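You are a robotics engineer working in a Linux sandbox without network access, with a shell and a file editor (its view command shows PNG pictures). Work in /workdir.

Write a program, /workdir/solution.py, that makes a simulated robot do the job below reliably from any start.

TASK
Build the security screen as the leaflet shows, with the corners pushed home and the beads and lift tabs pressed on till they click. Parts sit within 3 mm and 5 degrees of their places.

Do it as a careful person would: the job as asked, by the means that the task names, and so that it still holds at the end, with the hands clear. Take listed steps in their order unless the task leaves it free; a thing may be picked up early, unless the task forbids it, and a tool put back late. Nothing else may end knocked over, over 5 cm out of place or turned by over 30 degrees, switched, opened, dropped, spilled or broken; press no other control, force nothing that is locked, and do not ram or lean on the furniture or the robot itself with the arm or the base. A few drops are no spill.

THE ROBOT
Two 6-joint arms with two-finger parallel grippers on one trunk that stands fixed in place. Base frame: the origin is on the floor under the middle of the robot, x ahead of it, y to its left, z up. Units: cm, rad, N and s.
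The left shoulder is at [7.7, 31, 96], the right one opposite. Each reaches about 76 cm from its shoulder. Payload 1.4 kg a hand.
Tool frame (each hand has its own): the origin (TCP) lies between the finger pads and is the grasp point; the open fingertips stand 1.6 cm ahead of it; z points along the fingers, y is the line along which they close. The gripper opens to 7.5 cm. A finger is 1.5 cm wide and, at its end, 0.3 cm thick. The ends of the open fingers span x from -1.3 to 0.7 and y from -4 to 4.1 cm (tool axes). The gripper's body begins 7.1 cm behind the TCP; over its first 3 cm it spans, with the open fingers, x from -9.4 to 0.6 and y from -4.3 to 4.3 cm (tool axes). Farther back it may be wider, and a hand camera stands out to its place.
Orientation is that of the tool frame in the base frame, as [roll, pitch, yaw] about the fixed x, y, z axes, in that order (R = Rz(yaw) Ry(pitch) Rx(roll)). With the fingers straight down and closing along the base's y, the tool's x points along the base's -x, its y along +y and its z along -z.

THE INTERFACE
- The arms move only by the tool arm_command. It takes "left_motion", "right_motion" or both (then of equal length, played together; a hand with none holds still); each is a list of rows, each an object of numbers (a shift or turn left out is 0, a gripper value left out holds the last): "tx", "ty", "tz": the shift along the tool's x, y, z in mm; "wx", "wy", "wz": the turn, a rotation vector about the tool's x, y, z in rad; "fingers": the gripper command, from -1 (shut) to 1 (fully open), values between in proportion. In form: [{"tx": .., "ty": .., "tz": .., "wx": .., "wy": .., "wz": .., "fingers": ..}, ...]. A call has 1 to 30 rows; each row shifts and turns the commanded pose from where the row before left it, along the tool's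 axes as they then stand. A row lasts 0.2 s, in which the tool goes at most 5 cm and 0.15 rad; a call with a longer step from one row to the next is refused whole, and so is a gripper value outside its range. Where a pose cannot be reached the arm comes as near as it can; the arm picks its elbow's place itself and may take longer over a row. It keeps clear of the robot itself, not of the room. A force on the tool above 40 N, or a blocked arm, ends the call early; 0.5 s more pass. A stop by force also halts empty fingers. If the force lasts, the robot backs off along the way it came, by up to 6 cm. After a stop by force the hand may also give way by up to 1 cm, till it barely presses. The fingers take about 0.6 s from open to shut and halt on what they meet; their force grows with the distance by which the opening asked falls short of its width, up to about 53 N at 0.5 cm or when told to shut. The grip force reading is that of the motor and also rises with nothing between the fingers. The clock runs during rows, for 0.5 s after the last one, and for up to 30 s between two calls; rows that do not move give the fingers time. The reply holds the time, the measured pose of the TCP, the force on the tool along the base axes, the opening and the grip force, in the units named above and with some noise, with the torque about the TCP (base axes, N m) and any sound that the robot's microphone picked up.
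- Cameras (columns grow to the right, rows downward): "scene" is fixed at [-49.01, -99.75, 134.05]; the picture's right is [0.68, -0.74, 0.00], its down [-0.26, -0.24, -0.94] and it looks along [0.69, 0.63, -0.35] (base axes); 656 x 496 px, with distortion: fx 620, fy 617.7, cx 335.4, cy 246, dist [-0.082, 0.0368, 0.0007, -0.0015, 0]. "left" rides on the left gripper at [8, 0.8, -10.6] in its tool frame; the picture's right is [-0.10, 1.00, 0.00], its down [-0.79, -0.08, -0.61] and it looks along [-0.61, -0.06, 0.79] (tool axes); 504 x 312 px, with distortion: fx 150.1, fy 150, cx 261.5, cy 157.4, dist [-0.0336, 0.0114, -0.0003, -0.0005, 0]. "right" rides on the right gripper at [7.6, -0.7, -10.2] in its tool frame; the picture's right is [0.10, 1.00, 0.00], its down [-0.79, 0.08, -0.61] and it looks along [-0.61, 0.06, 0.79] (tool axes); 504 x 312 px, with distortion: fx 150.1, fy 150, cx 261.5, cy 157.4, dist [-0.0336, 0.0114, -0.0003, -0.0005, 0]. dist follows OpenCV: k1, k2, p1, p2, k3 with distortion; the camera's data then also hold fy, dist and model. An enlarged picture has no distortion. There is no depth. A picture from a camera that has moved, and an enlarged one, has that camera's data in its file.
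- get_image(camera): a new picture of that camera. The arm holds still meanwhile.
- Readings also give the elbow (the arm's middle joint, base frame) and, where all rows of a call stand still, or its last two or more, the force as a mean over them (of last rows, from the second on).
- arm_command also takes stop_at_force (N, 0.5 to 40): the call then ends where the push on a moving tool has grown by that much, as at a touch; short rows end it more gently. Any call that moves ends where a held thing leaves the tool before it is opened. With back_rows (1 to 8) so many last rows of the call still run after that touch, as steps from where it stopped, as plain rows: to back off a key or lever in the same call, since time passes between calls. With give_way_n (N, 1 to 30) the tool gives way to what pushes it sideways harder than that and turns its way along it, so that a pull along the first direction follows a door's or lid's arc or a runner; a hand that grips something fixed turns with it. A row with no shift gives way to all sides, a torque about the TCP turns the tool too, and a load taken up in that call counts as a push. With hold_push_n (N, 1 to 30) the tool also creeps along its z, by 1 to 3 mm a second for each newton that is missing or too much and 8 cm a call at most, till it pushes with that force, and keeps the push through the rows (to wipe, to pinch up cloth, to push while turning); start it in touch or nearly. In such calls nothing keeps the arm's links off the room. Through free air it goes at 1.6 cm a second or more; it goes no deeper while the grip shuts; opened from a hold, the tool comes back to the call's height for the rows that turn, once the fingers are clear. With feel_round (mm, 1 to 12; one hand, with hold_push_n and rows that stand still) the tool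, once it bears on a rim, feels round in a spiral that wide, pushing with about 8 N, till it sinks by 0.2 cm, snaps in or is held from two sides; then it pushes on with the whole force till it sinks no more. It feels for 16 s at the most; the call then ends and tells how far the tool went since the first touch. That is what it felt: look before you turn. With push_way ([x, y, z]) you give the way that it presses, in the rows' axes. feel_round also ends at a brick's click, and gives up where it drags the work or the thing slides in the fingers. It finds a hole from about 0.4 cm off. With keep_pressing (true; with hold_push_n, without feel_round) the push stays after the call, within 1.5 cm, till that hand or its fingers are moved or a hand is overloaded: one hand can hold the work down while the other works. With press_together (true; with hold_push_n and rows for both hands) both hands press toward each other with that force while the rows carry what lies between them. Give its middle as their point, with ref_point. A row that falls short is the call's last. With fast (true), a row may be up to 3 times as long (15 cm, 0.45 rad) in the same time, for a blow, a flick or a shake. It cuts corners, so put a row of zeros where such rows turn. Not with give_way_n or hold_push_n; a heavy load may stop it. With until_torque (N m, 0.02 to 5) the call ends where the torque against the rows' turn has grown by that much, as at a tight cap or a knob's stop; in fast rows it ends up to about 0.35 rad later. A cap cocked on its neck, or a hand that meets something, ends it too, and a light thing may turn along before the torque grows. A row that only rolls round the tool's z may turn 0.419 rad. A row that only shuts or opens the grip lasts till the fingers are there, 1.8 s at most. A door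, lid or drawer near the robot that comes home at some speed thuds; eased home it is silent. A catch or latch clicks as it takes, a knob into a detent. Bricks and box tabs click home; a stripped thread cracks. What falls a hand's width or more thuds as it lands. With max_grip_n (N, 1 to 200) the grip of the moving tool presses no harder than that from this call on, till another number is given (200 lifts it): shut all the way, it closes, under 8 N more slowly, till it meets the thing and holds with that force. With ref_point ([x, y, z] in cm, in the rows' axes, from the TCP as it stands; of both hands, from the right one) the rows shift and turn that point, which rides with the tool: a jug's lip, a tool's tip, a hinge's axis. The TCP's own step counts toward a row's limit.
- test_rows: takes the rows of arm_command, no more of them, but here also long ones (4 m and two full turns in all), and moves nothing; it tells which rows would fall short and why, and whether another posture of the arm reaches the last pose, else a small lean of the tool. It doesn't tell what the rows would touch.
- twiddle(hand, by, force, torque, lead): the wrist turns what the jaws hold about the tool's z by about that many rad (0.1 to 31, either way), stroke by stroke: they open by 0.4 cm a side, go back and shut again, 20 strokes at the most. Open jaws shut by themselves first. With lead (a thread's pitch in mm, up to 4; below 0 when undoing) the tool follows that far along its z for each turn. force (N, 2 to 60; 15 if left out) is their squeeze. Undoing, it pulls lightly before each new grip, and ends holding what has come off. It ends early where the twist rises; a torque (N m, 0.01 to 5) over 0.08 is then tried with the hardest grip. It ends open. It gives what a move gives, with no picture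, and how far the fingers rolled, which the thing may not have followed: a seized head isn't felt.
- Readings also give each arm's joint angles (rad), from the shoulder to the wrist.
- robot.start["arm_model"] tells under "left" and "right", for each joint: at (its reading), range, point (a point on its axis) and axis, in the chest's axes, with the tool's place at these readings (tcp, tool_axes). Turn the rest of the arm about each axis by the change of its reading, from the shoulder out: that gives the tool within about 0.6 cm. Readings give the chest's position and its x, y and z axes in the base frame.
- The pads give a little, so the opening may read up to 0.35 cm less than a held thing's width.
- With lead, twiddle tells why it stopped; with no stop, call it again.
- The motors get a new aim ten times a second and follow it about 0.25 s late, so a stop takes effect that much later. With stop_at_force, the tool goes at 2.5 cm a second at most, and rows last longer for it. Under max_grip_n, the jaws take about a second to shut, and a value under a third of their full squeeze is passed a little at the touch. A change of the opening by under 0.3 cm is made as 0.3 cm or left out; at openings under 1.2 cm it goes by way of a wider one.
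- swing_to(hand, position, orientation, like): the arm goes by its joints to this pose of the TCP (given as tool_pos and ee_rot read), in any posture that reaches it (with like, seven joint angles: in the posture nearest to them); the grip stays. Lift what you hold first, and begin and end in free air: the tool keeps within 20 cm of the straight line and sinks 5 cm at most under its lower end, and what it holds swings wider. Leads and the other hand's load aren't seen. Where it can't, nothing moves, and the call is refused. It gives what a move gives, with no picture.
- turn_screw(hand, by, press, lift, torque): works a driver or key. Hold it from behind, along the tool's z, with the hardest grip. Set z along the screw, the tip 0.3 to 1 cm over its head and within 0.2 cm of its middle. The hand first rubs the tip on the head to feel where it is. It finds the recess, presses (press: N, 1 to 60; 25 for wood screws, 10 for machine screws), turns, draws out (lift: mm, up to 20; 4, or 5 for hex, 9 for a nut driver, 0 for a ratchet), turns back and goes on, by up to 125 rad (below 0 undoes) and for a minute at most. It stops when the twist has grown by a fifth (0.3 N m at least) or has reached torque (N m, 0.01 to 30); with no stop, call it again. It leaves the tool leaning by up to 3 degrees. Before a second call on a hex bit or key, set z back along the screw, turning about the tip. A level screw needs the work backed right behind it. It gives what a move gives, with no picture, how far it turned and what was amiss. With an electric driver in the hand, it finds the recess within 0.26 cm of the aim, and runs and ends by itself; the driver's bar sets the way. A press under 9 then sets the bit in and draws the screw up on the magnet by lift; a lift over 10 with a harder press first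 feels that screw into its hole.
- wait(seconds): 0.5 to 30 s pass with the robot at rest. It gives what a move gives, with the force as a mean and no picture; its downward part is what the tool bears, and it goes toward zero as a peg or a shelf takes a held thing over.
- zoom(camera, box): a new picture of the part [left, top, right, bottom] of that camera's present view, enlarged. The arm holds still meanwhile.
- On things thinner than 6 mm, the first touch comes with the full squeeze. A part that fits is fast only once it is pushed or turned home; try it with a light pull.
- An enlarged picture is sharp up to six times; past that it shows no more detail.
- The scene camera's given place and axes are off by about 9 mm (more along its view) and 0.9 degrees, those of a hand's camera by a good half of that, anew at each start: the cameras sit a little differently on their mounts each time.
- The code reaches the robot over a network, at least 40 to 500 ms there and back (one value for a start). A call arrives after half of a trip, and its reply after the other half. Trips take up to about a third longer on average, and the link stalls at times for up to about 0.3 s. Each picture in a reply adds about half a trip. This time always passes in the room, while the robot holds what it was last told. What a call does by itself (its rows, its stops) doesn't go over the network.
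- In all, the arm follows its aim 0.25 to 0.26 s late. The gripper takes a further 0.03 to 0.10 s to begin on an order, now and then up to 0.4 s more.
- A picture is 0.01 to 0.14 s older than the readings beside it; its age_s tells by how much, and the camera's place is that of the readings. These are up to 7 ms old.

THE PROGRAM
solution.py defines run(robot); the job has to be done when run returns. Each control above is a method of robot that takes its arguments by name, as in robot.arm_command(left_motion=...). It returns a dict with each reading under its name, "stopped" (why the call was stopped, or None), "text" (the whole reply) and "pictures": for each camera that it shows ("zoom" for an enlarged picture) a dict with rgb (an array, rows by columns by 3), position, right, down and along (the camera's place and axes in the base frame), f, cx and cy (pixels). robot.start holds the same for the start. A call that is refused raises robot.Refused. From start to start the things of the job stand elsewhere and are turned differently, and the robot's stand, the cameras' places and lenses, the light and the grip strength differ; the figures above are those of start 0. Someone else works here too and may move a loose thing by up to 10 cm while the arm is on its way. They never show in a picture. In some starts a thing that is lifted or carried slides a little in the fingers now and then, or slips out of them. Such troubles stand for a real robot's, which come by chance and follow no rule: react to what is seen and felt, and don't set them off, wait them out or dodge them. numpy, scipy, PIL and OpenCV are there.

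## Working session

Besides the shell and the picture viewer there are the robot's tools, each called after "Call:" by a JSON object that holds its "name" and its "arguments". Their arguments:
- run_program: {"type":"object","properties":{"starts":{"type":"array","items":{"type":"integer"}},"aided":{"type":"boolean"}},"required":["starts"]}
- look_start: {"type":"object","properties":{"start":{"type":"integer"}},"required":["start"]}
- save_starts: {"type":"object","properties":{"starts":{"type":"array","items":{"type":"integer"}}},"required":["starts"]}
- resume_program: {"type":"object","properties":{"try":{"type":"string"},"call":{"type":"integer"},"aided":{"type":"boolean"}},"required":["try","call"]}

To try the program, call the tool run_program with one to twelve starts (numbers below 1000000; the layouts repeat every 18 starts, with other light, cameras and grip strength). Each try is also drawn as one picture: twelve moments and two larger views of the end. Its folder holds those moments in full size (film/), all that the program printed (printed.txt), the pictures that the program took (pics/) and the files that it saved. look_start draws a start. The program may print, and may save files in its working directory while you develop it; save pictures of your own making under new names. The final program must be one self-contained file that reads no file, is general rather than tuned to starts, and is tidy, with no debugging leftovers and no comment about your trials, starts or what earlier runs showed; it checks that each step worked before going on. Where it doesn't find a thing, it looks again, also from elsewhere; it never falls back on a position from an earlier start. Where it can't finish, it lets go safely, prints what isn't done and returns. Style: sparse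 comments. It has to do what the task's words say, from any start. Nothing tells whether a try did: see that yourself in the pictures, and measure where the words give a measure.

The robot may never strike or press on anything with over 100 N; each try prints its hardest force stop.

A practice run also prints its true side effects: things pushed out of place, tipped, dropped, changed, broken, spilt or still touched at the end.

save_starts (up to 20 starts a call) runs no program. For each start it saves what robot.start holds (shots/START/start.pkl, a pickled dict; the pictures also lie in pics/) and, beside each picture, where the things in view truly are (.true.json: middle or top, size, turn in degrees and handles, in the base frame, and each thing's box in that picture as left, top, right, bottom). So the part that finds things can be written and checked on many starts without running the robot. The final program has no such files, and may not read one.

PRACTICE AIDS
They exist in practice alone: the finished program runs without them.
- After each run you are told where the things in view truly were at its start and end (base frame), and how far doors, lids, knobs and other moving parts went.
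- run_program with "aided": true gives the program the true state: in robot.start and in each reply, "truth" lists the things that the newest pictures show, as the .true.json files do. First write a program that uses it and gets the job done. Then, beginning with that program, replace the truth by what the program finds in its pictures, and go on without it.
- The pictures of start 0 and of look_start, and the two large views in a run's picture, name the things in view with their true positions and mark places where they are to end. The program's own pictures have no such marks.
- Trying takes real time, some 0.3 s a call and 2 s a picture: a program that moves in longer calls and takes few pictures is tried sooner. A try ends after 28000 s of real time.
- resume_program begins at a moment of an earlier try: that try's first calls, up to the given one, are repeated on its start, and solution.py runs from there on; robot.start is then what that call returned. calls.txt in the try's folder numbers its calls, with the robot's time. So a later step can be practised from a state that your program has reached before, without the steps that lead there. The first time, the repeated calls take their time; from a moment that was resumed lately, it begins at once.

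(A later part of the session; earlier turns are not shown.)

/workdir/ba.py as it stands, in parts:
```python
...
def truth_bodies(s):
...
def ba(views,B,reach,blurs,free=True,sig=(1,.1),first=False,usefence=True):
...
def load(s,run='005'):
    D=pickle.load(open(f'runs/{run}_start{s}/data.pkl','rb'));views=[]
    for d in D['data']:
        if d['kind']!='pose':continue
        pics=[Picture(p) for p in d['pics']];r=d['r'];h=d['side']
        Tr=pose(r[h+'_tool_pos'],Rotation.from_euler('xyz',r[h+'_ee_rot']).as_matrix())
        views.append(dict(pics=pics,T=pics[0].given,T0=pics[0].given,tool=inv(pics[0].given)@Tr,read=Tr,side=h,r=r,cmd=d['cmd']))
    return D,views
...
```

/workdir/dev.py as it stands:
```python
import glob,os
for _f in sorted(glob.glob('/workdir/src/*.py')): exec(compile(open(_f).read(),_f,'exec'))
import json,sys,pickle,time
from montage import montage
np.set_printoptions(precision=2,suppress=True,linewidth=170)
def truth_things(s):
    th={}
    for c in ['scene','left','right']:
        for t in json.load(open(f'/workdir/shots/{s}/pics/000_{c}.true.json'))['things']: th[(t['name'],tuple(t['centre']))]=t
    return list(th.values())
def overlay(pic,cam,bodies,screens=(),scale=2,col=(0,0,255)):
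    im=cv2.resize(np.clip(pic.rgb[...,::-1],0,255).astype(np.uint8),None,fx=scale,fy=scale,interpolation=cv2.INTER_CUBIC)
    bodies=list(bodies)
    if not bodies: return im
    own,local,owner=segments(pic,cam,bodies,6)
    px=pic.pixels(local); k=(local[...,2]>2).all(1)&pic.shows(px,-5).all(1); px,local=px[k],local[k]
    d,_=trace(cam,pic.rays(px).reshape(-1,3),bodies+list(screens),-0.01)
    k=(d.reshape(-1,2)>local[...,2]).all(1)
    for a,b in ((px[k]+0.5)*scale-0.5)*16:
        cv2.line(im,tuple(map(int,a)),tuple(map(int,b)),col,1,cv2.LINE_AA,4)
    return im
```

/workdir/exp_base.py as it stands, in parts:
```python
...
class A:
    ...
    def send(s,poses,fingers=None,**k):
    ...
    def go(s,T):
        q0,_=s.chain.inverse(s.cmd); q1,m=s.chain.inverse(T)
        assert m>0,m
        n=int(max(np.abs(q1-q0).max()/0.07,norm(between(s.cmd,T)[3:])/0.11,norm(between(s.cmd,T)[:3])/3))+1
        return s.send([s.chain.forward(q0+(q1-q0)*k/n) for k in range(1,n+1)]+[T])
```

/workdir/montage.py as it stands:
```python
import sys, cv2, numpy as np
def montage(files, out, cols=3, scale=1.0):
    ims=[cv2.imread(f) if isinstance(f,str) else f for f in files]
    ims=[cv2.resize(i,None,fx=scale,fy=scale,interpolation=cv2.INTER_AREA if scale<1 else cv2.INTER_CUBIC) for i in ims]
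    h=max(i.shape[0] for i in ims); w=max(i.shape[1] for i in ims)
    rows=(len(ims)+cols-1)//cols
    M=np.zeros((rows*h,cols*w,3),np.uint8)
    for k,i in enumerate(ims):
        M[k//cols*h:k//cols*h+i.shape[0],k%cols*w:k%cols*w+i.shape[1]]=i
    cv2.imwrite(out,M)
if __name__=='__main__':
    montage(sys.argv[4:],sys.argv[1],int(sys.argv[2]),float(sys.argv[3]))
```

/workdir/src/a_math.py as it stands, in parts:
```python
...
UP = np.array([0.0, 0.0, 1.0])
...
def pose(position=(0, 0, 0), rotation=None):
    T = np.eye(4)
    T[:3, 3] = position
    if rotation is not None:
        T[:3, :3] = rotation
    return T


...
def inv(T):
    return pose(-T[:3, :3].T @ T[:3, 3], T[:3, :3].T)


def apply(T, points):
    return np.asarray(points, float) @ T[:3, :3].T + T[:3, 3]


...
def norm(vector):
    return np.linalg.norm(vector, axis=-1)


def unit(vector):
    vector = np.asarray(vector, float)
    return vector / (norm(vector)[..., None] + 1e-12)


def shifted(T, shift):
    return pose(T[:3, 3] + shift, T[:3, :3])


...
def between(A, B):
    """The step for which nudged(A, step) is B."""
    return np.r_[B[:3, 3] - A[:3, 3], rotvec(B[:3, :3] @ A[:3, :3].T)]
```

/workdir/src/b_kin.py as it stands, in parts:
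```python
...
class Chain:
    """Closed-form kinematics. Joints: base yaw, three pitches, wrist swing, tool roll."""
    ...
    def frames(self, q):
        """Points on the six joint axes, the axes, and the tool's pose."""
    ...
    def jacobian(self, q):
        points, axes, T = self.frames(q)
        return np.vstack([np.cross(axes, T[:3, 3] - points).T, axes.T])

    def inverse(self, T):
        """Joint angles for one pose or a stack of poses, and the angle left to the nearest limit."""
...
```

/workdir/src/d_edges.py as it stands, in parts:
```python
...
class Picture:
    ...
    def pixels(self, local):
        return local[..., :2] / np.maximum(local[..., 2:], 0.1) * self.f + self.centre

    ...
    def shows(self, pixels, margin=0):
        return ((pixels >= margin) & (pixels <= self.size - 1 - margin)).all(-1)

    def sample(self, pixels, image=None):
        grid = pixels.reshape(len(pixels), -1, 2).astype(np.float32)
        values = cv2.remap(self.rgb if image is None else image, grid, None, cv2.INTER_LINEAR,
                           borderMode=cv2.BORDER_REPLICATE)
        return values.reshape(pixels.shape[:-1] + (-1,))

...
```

View /workdir/v/a.png

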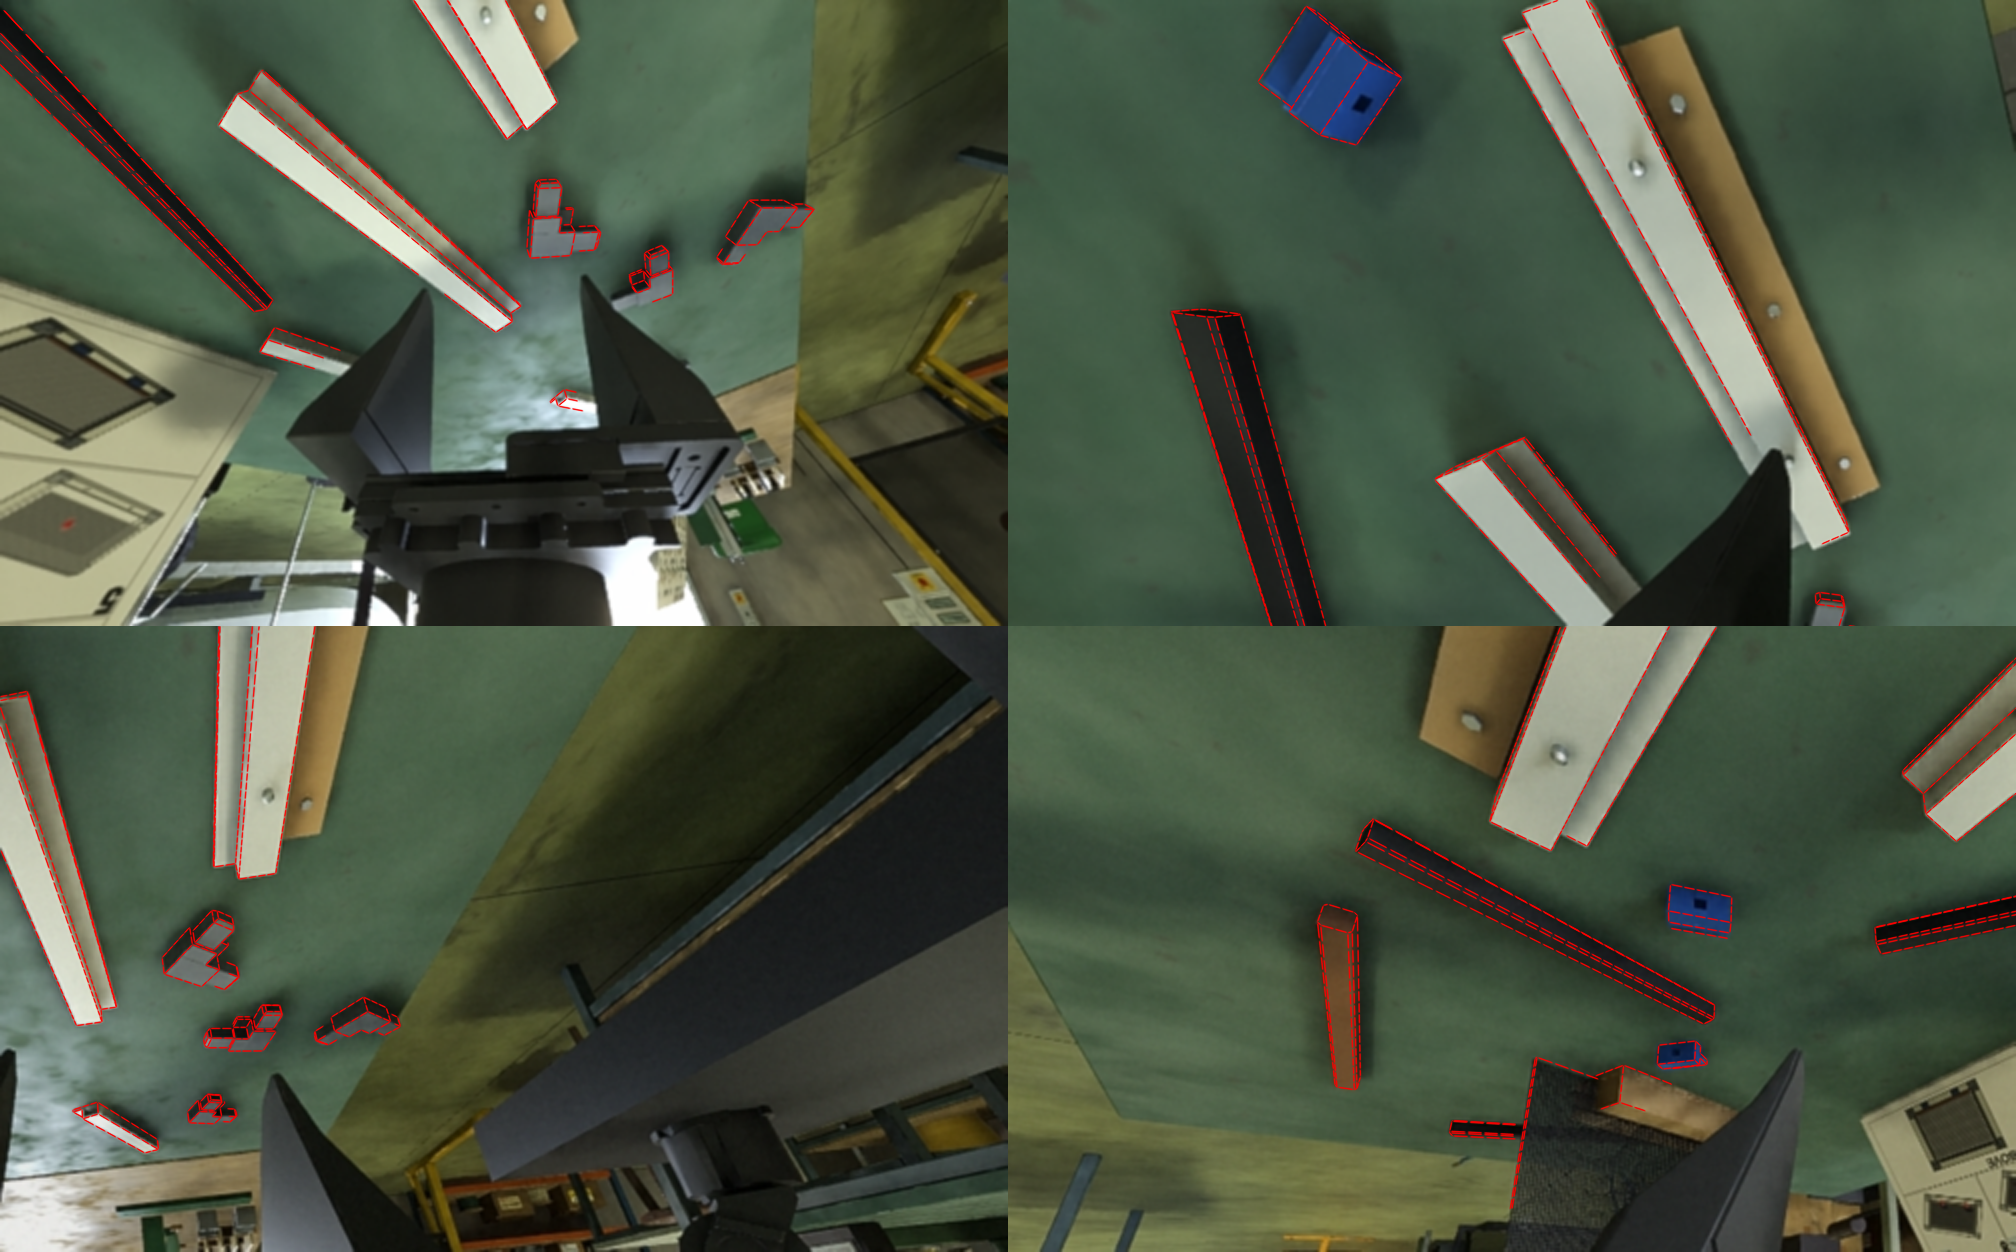

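```bash
cd /workdir; python3 ba.py 1 4 | grep -v '^left\|^right\|^ *\[' ; cat > kinfit.py <<'EOF'
from dev import *
def grav(ch,q):
    P,A,T=ch.frames(q)
    ms=[(1,1.47,(P[1]+P[2])/2),(2,0.98,(P[2]+P[3])/2),(3,0.47,(P[3]+P[4])/2),(4,0.40,P[4]+T[:3,2]*3),(5,0.7,P[4]+T[:3,2]*8)]
    return np.array([sum(np.cross(c-P[j],[0,0,-9.81*m])@A[j] for k,m,c in ms if k>=j)/100 for j in range(6)])
if __name__=='__main__':
 for s in (0,1,4):
  B,V=pickle.load(open(f'/tmp/ba{s}.pkl','rb'));st=pickle.load(open(f'shots/{s}/start.pkl','rb'))
  for h in ('left','right'):
    ch=Chain(st['arm_model'][h],np.array(st['chest position']))
    vs=[v for v in V if v['side']==h and v['q']>0.6]
    rows={k:[] for k in ('mount','off','grav','sign','base','gain','tau')};Y=[];W=[]
    for v in vs:
        q=ch.inverse(v['read'])[0];J=ch.jacobian(q);R=v['read'][:3,:3]
        Y.append(between(v['read'],v['T']@v['tool']));W.append(1/np.hypot(v['sd'],[.03]*3+[.001]*3))
        M=np.zeros((6,6));M[:3,:3]=R;M[3:,3:]=R
        g=grav(ch,q)
        Bm=np.eye(6);Bm[:3,3:]=np.cross(np.eye(3),v['read'][:3,3]-ch.base).T
        dq=ch.inverse(v['cmd'])[0]-q
        for k,x in dict(mount=M,off=J[:,:5],grav=(J*g)[:,1:5],sign=(J*np.tanh(g/0.1))[:,3:5],base=Bm[:,:5],gain=J*(q-[0,.8,1.3,1,0,0]),tau=J*np.tanh(dq/.002)).items(): rows[k].append(x)
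    Y=np.array(Y);W=np.array(W)
    print(s,h,len(vs),'toolsd',np.std([between(vs[0]['tool'],v['tool']) for v in vs],0)*[1,1,1,57,57,57])
    for use in (['mount'],['mount','off'],['mount','off','grav'],['mount','off','base'],['mount','off','gain'],['mount','off','grav','sign'],['mount','off','grav','sign','tau'],['mount','off','grav','sign','base','gain']):
        A=np.concatenate([np.array(rows[k]) for k in use],2)
        x=np.linalg.lstsq((A*W[...,None]).reshape(-1,A.shape[2]),(Y*W).ravel(),rcond=None)[0]
        e=Y-A@x;print('   ',np.sqrt((e**2*W**2).sum(0)/(W**2).sum(0))*[1,1,1,57,57,57],'+'.join(use[1:]),x*np.r_[1,1,1,[57.3]*(len(x)-3)] if use[-1]=='sign' else '')
EOF
python3 kinfit.py
```

```text
rms 1.4715334786349212 q [0.47 0.5  0.55 0.6 ]
rms 0.7343152321164734 q [0.67 0.73 0.77 0.81]
rms 0.5746111659766872 q [0.55 0.69 0.73 0.76]
rms 0.5650961101951081 q [0.56 0.69 0.72 0.76]
4.17306113243103
rms 1.56831580793434 q [0.43 0.49 0.56 0.61]
rms 0.6228405056986029 q [0.64 0.74 0.81 0.82]
rms 0.5109403698658588 q [0.54 0.72 0.77 0.79]
rms 0.5014277055297561 q [0.56 0.72 0.77 0.79]
4.100739479064941
0 left 32 toolsd [0.11 0.07 0.07 0.06 0.05 0.05]
    [0.15 0.2  0.12 1.03 1.23 0.21]  
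    [0.23 0.22 0.14 0.21 0.22 0.13] off 
    [0.19 0.23 0.11 0.21 0.26 0.13] off+grav 
    [0.05 0.09 0.05 0.13 0.19 0.13] off+base 
    [0.12 0.15 0.11 0.2  0.29 0.2 ] off+gain 
    [0.19 0.23 0.11 0.21 0.25 0.13] off+grav+sign [ 0.06  0.3  -0.18  0.42 -0.04  1.99 -0.38  1.77 -1.36  2.05 -0.84 -0.03 -0.16  0.38 -0.06  0.1   0.11]
    [0.19 0.2  0.11 0.2  0.25 0.08] off+grav+sign+tau 
    [0.04 0.08 0.04 0.06 0.09 0.11] off+grav+sign+base+gain 
0 right 32 toolsd [0.04 0.07 0.07 0.04 0.05 0.05]
    [0.12 0.19 0.1  0.37 0.41 0.18]  
    [0.08 0.07 0.09 0.15 0.23 0.16] off 
    [0.07 0.07 0.07 0.15 0.14 0.16] off+grav 
    [0.07 0.07 0.06 0.14 0.22 0.15] off+base 
    [0.08 0.06 0.07 0.14 0.14 0.13] off+gain 
    [0.07 0.07 0.07 0.13 0.13 0.16] off+grav+sign [ 0.94 -0.03 -1.54 -0.39 -0.16  1.25 -0.33 -1.23  1.6  -1.09 -0.4   0.04 -0.05  0.24  0.41  0.18  0.11]
    [0.06 0.08 0.07 0.12 0.13 0.12] off+grav+sign+tau 
    [0.05 0.07 0.06 0.06 0.12 0.11] off+grav+sign+base+gain 
1 left 32 toolsd [0.06 0.05 0.06 0.05 0.05 0.06]
    [0.19 0.17 0.23 0.86 1.96 0.25]  
    [0.33 0.17 0.28 0.27 0.37 0.15] off 
    [0.24 0.18 0.14 0.25 0.43 0.13] off+grav 
    [0.07 0.1  0.05 0.16 0.19 0.14] off+base 
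    [0.18 0.12 0.14 0.25 0.37 0.21] off+gain 
    [0.24 0.17 0.14 0.26 0.43 0.13] off+grav+sign [-0.06  0.26 -0.16  0.18 -0.34  1.24  0.06 -4.    3.52 -2.86  0.44  0.18 -0.14  0.48 -0.02  0.14  0.27]
    [0.23 0.16 0.14 0.25 0.43 0.11] off+grav+sign+tau 
    [0.05 0.09 0.04 0.07 0.11 0.12] off+grav+sign+base+gain 
1 right 30 toolsd [0.04 0.06 0.05 0.05 0.07 0.06]
    [0.19 0.14 0.08 0.89 0.72 0.28]  
    [0.13 0.19 0.11 0.17 0.22 0.18] off 
    [0.12 0.18 0.09 0.12 0.18 0.17] off+grav 
    [0.08 0.08 0.06 0.13 0.21 0.14] off+base 
    [0.08 0.1  0.09 0.11 0.23 0.18] off+gain 
    [0.12 0.17 0.09 0.09 0.17 0.17] off+grav+sign [ 0.06 -0.04 -0.03  0.2  -0.07 -3.44  0.24  1.79 -1.7   1.44  1.09 -0.06 -0.02  0.18 -0.16  0.22  0.07]
    [0.1  0.12 0.08 0.09 0.17 0.14] off+grav+sign+tau 
    [0.05 0.06 0.04 0.05 0.07 0.11] off+grav+sign+base+gain 
4 left 32 toolsd [0.08 0.05 0.04 0.05 0.04 0.05]
    [0.19 0.15 0.17 0.61 1.17 0.21]  
    [0.17 0.14 0.2  0.24 0.33 0.15] off 
    [0.13 0.13 0.1  0.25 0.27 0.14] off+grav 
    [0.06 0.09 0.04 0.13 0.21 0.13] off+base 
    [0.12 0.11 0.1  0.25 0.24 0.16] off+gain 
    [0.12 0.12 0.1  0.25 0.27 0.14] off+grav+sign [-0.37 -0.04  0.37  0.37 -0.36  0.53  0.08 -2.8   2.95 -1.85  0.62  0.14 -0.21  0.65 -0.38  0.11  0.25]
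    [0.11 0.11 0.1  0.24 0.27 0.11] off+grav+sign+tau 
    [0.06 0.07 0.03 0.06 0.09 0.11] off+grav+sign+base+gain 
4 right 31 toolsd [0.05 0.03 0.04 0.04 0.04 0.04]
    [0.32 0.43 0.17 1.94 1.22 0.36]  
    [0.18 0.29 0.2  0.24 0.48 0.2 ] off 
    [0.16 0.27 0.15 0.2  0.42 0.2 ] off+grav 
    [0.12 0.15 0.11 0.16 0.46 0.14] off+base 
    [0.13 0.18 0.15 0.19 0.44 0.24] off+gain 
    [0.17 0.26 0.15 0.16 0.41 0.2 ] off+grav+sign [-0.54 -0.27  0.81 -0.06 -0.5  -3.13  0.2   2.57 -1.54  1.7   2.13 -0.12 -0.02 -0.06 -1.49  0.32  0.38]
    [0.14 0.19 0.14 0.15 0.41 0.21] off+grav+sign+tau 
    [0.11 0.13 0.1  0.1  0.38 0.12] off+grav+sign+base+gain 
```

```bash
cd /workdir
cat > /tmp/run2.py <<'EOF'
def run(robot):
    np.set_printoptions(precision=3,suppress=True,linewidth=150)
    L=A(robot,'left'); sc=robot.start['pictures']['scene']
    data=[]
    def shot(p,w):
        c=np.array([sc['right'],sc['down'],sc['along']])@(apply(L.T,p)-sc['position'])
        u,v=c[:2]/c[2]*sc['f']+[sc['cx'],sc['cy']]
        data.append((L.T,L.r['left_width'],robot.zoom(camera='scene',box=[u-w,v-w*.756,u+w,v+w*.756])['pictures']['zoom']))
    p=np.array([35,38,88.]); d=unit(sc['position']-p)
    z=unit(-UP+d*d[2])
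    for R in (np.c_[np.cross(d,z),d,z],np.c_[d,np.cross(z,d),z]):
        L.go(pose(p,R))
        for f in (-1,1):
            L.send([L.cmd]*6,fingers=f)
            shot((-1,0,-1.5),55); shot((-1,0,-11),160)
    for i in range(12):
        L.send([L.cmd]); print(L.r['time_s'],between(L.cmd,L.T))
    L.go(shifted(L.cmd,(3,-3,-2)))
    for i in range(12):
        print(L.r['time_s'],between(L.cmd,L.T)); L.send([L.cmd])
    pickle.dump(data,open('data.pkl','wb'))
EOF
cat src/a_math.py src/b_kin.py exp_base.py /tmp/run2.py > solution.py
```

```text
(no output)
```

Call:
{"name": "run_program", "arguments": {"starts": [1]}}

```text
start 1: the program ran to its end; ended at 41 s after 39 calls; force stops 0; side effects: none; picture: runs/006_start1/film.png
truly, at the start (base frame, cm): studded bottom rail middle [46.0, 5.9, 74.9], turned -83.0 degrees; plain top rail middle [62.2, 21.9, 74.7], turned 55.0 degrees; security mesh panel middle [49.6, -32.4, 82.9], turned 1.0 degrees; short screen rail middle [61.1, 37.7, 74.7], turned 12.0 degrees; short screen rail middle [52.9, 49.5, 74.7], turned 33.0 degrees; screen corner stake middle [46.8, 28.0, 74.7], turned -35.0 degrees; screen corner stake middle [33.0, 23.2, 74.7], turned 20.0 degrees; screen corner stake middle [46.0, 37.5, 74.7], turned -87.0 degrees; screen corner stake middle [37.8, 40.1, 74.7], turned -89.0 degrees; short clamping bead middle [52.9, -9.7, 74.6], turned 85.0 degrees; short clamping bead middle [66.5, -8.1, 74.6], turned 116.0 degrees; long clamping bead middle [63.9, -22.9, 74.6], turned -177.0 degrees; long clamping bead middle [44.7, -46.8, 74.6], turned 11.0 degrees; lift tab middle [33.7, 2.1, 74.8], turned -152.0 degrees; lift tab middle [43.2, -21.2, 74.8], turned -179.0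 degrees; slotted mesh stand middle [49.6, -32.7, 75.6], turned -89.0 degrees
truly, at the end (base frame, cm): studded bottom rail middle [46.0, 5.9, 74.9], turned -83.0 degrees; plain top rail middle [62.2, 21.9, 74.7], turned 55.0 degrees; security mesh panel middle [49.6, -32.4, 82.9], turned 1.0 degrees; short screen rail middle [61.1, 37.7, 74.7], turned 12.0 degrees; short screen rail middle [52.9, 49.5, 74.7], turned 33.0 degrees; screen corner stake middle [46.8, 28.0, 74.7], turned -35.0 degrees; screen corner stake middle [33.0, 23.2, 74.7], turned 20.0 degrees; screen corner stake middle [46.0, 37.5, 74.7], turned -87.0 degrees; screen corner stake middle [37.8, 40.1, 74.7], turned -89.0 degrees; short clamping bead middle [52.9, -9.7, 74.6], turned 85.0 degrees; short clamping bead middle [66.5, -8.1, 74.6], turned 116.0 degrees; long clamping bead middle [63.9, -22.9, 74.6], turned -177.0 degrees; long clamping bead middle [44.7, -46.8, 74.6], turned 11.0 degrees; lift tab middle [33.7, 2.1, 74.8], turned -152.0 degrees; lift tab middle [43.2, -21.2, 74.8], turned -179.0 degrees; slotted mesh stand middle [49.6, -32.7, 75.6], turned -89.0 degrees
19.4 [ 0.04   0.04   0.03  -0.     0.004  0.003]
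20.2 [ 0.04   0.04   0.03  -0.     0.004  0.003]
21.1 [ 0.04   0.04   0.03  -0.     0.004  0.003]
21.9 [ 0.04   0.04   0.03  -0.     0.004  0.003]
22.8 [ 0.04   0.04   0.03  -0.     0.004  0.003]
23.7 [ 0.04   0.04   0.03  -0.     0.004  0.003]
24.6 [ 0.04   0.04   0.03  -0.     0.004  0.003]
25.4 [ 0.04   0.04   0.03  -0.     0.004  0.003]
26.3 [ 0.04   0.04   0.03  -0.     0.004  0.003]
27.2 [ 0.04   0.04   0.03  -0.     0.004  0.003]
28.0 [ 0.04   0.04   0.03  -0.     0.004  0.003]
28.9 [ 0.04   0.04   0.03  -0.     0.004  0.003]
30.4 [ 0.01   0.11   0.09   0.003 -0.002 -0.   ]
31.2 [ 0.02   0.11   0.1    0.003 -0.002 -0.   ]
32.1 [ 0.02   0.11   0.1    0.003 -0.002 -0.   ]
33.0 [ 0.02   0.11   0.1    0.003 -0.002 -0.   ]
33.8 [ 0.02   0.11   0.1    0.003 -0.002 -0.   ]
34.7 [ 0.03   0.1    0.1    0.003 -0.002 -0.   ]
35.5 [ 0.03   0.1    0.1    0.003 -0.002 -0.   ]
36.4 [ 0.03   0.1    0.1    0.003 -0.002 -0.   ]
37.2 [ 0.03   0.1    0.1    0.003 -0.002 -0.   ]
38.1 [ 0.03   0.1    0.1    0.003 -0.002 -0.   ]
39.0 [ 0.03   0.1    0.1    0.003 -0.002 -0.   ]
39.8 [ 0.04   0.09   0.1    0.003 -0.002 -0.   ]
```

```bash
cd /workdir; cat > /tmp/g.py <<'EOF'
import sys; sys.path.insert(0,'/workdir')
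from dev import *
D=pickle.load(open('runs/006_start1/data.pkl','rb'));ims=[]
for k in (0,4,6,1,5,7):
    T,w,d=D[k];p=Picture(d);im=np.clip(255*(d['rgb'][...,::-1]/255.)**0.6,0,255).astype(np.uint8).copy()
    S=inv(p.given)@T;big=k%2;ax=0 if k<4 else 1
    st=5 if big else 1
    for a in np.arange(-3*st,3*st+.1,st):
        for z in np.arange(-5*st,2*st+.1,st):
            P=np.zeros(3);P[ax]=a;P[2]=z;u=p.pixels(apply(S,P))
            cv2.circle(im,tuple(map(int,u)),2 if (a or z) else 4,(0,0,255),-1)
    ims.append(im)
montage(ims,'v/a.png',3)
D=pickle.load(open('runs/005_start0/data.pkl','rb'))['data']
for d in D[4:10]:
    r=d['r'];h=d['side'];Tr=pose(r[h+'_tool_pos'],Rotation.from_euler('xyz',r[h+'_ee_rot']).as_matrix())
    print(*[(inv(Tr)@Picture(p).given)[:3,3] for p in d['pics']])
EOF
python3 /tmp/g.py
```

```text
[  8.04   0.68 -10.56] [  8.04   0.68 -10.56] [  8.04   0.68 -10.56]
[  7.87   0.9  -10.56] [  7.87   0.9  -10.56] [  7.87   0.89 -10.56]
[  8.06   0.82 -10.58] [  8.06   0.82 -10.58] [  8.06   0.82 -10.58]
[  8.04   0.73 -10.63] [  8.01   0.72 -10.59] [  8.03   0.72 -10.6 ]
[  7.84   0.9  -10.59] [  7.84   0.9  -10.59] [  7.83   0.9  -10.59]
[  7.95   0.92 -10.55] [  7.95   0.92 -10.55] [  7.95   0.92 -10.55]
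```

View /workdir/v/a.png

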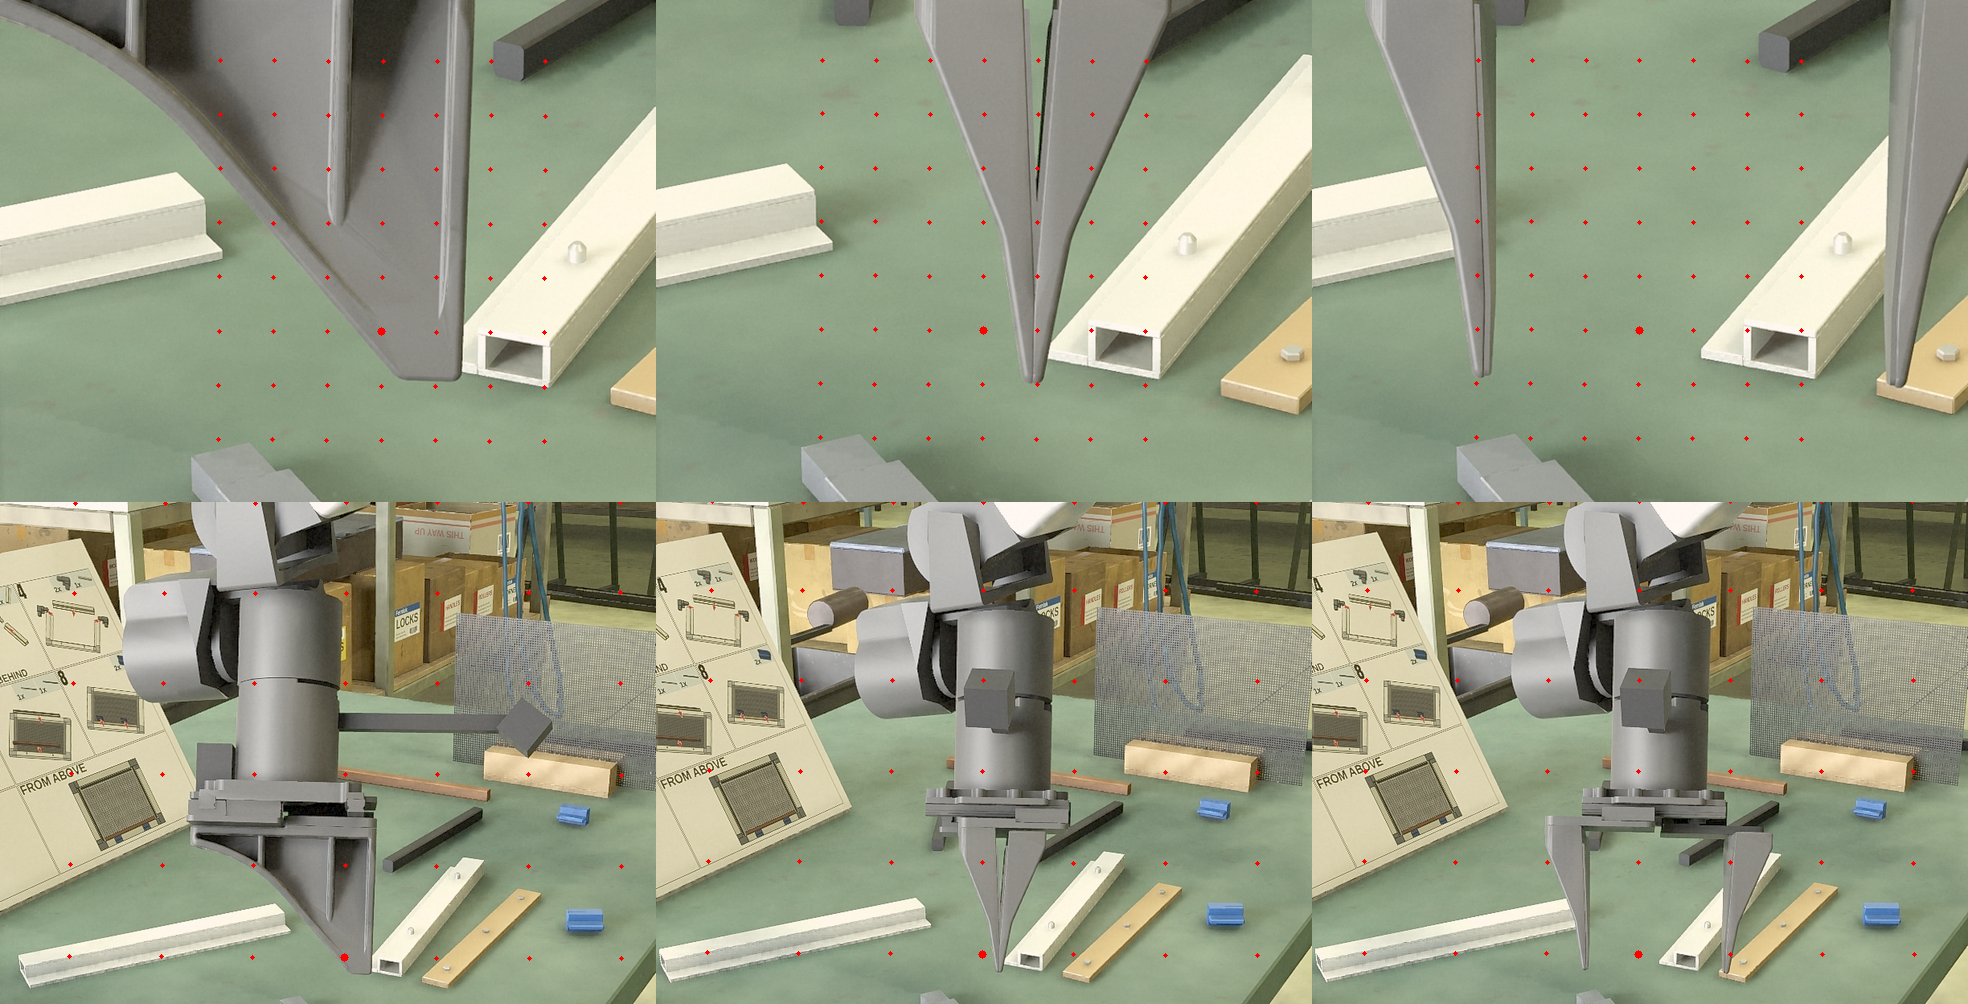

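```bash
cd /workdir; cat > /tmp/mos.py <<'EOF'
import sys; sys.path.insert(0,'/workdir')
from ba import *
ims=[]
xs=np.arange(95,10,-.15);ys=np.arange(75,-70,-.15)
P=np.stack([*np.meshgrid(xs,ys,indexing='ij'),np.full((len(xs),len(ys)),74.2)],-1)
for s in (0,1,4):
    D,views=load(s);B,V=pickle.load(open(f'/tmp/ba{s}.pkl','rb'))
    acc=np.zeros(P.shape);w=np.zeros(P.shape[:2])
    for v,u in zip(views,V):
        p=v['pics'][0];L=apply(inv(u['T']),P);px=p.pixels(L)
        k=p.shows(px)&(L[...,2]>1)&~((px[...,1]>130)&(abs(px[...,0]-260)<130))
        ww=k*(np.clip((u['T'][2,3]-74)/norm(L),0,1))**3
        acc+=p.sample(px)*ww[...,None];w+=ww
    im=(acc/(w[...,None]+1e-9))[...,::-1].astype(np.uint8).copy()
    for x in range(20,95,10): cv2.line(im,(0,int((95-x)/.15)),(2000,int((95-x)/.15)),(0,0,160),1);cv2.putText(im,str(x),(0,int((95-x)/.15)),0,.5,(0,255,255))
    for y in range(-60,75,10): cv2.line(im,(int((75-y)/.15),0),(int((75-y)/.15),2000),(0,0,160),1);cv2.putText(im,str(y),(int((75-y)/.15),12),0,.5,(0,255,255))
    ims.append(im)
montage(ims,'v/a.png',2)
# all layouts from the scene camera
ims=[]
xs=np.arange(90,12,-.3);ys=np.arange(70,-68,-.3)
P=np.stack([*np.meshgrid(xs,ys,indexing='ij'),np.full((len(xs),len(ys)),74.2)],-1)
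for s in [2,3]+list(range(5,18)):
    d=pickle.load(open(f'shots/{s}/start.pkl','rb'))['pictures']['scene']
    d['rgb']=cv2.undistort(d['rgb'],np.array([[d['f'],0,d['cx']],[0,d['fy'],d['cy']],[0,0,1]]),np.array(d['dist']))
    p=Picture(d);px=p.pixels(apply(inv(p.given),P));im=(p.sample(px)*p.shows(px)[...,None])[...,::-1].astype(np.uint8).copy()
    for x in (20,40,60,80): cv2.line(im,(0,int((90-x)/.3)),(2000,int((90-x)/.3)),(0,0,160),1)
    for y in (-60,-30,0,30,60): cv2.line(im,(int((70-y)/.3),0),(int((70-y)/.3),2000),(0,0,160),1)
    cv2.putText(im,str(s),(3,20),0,.7,(0,255,255));ims.append(im)
montage(ims,'v/b.png',4)
EOF
python3 /tmp/mos.py
```

```text
(no output)
```

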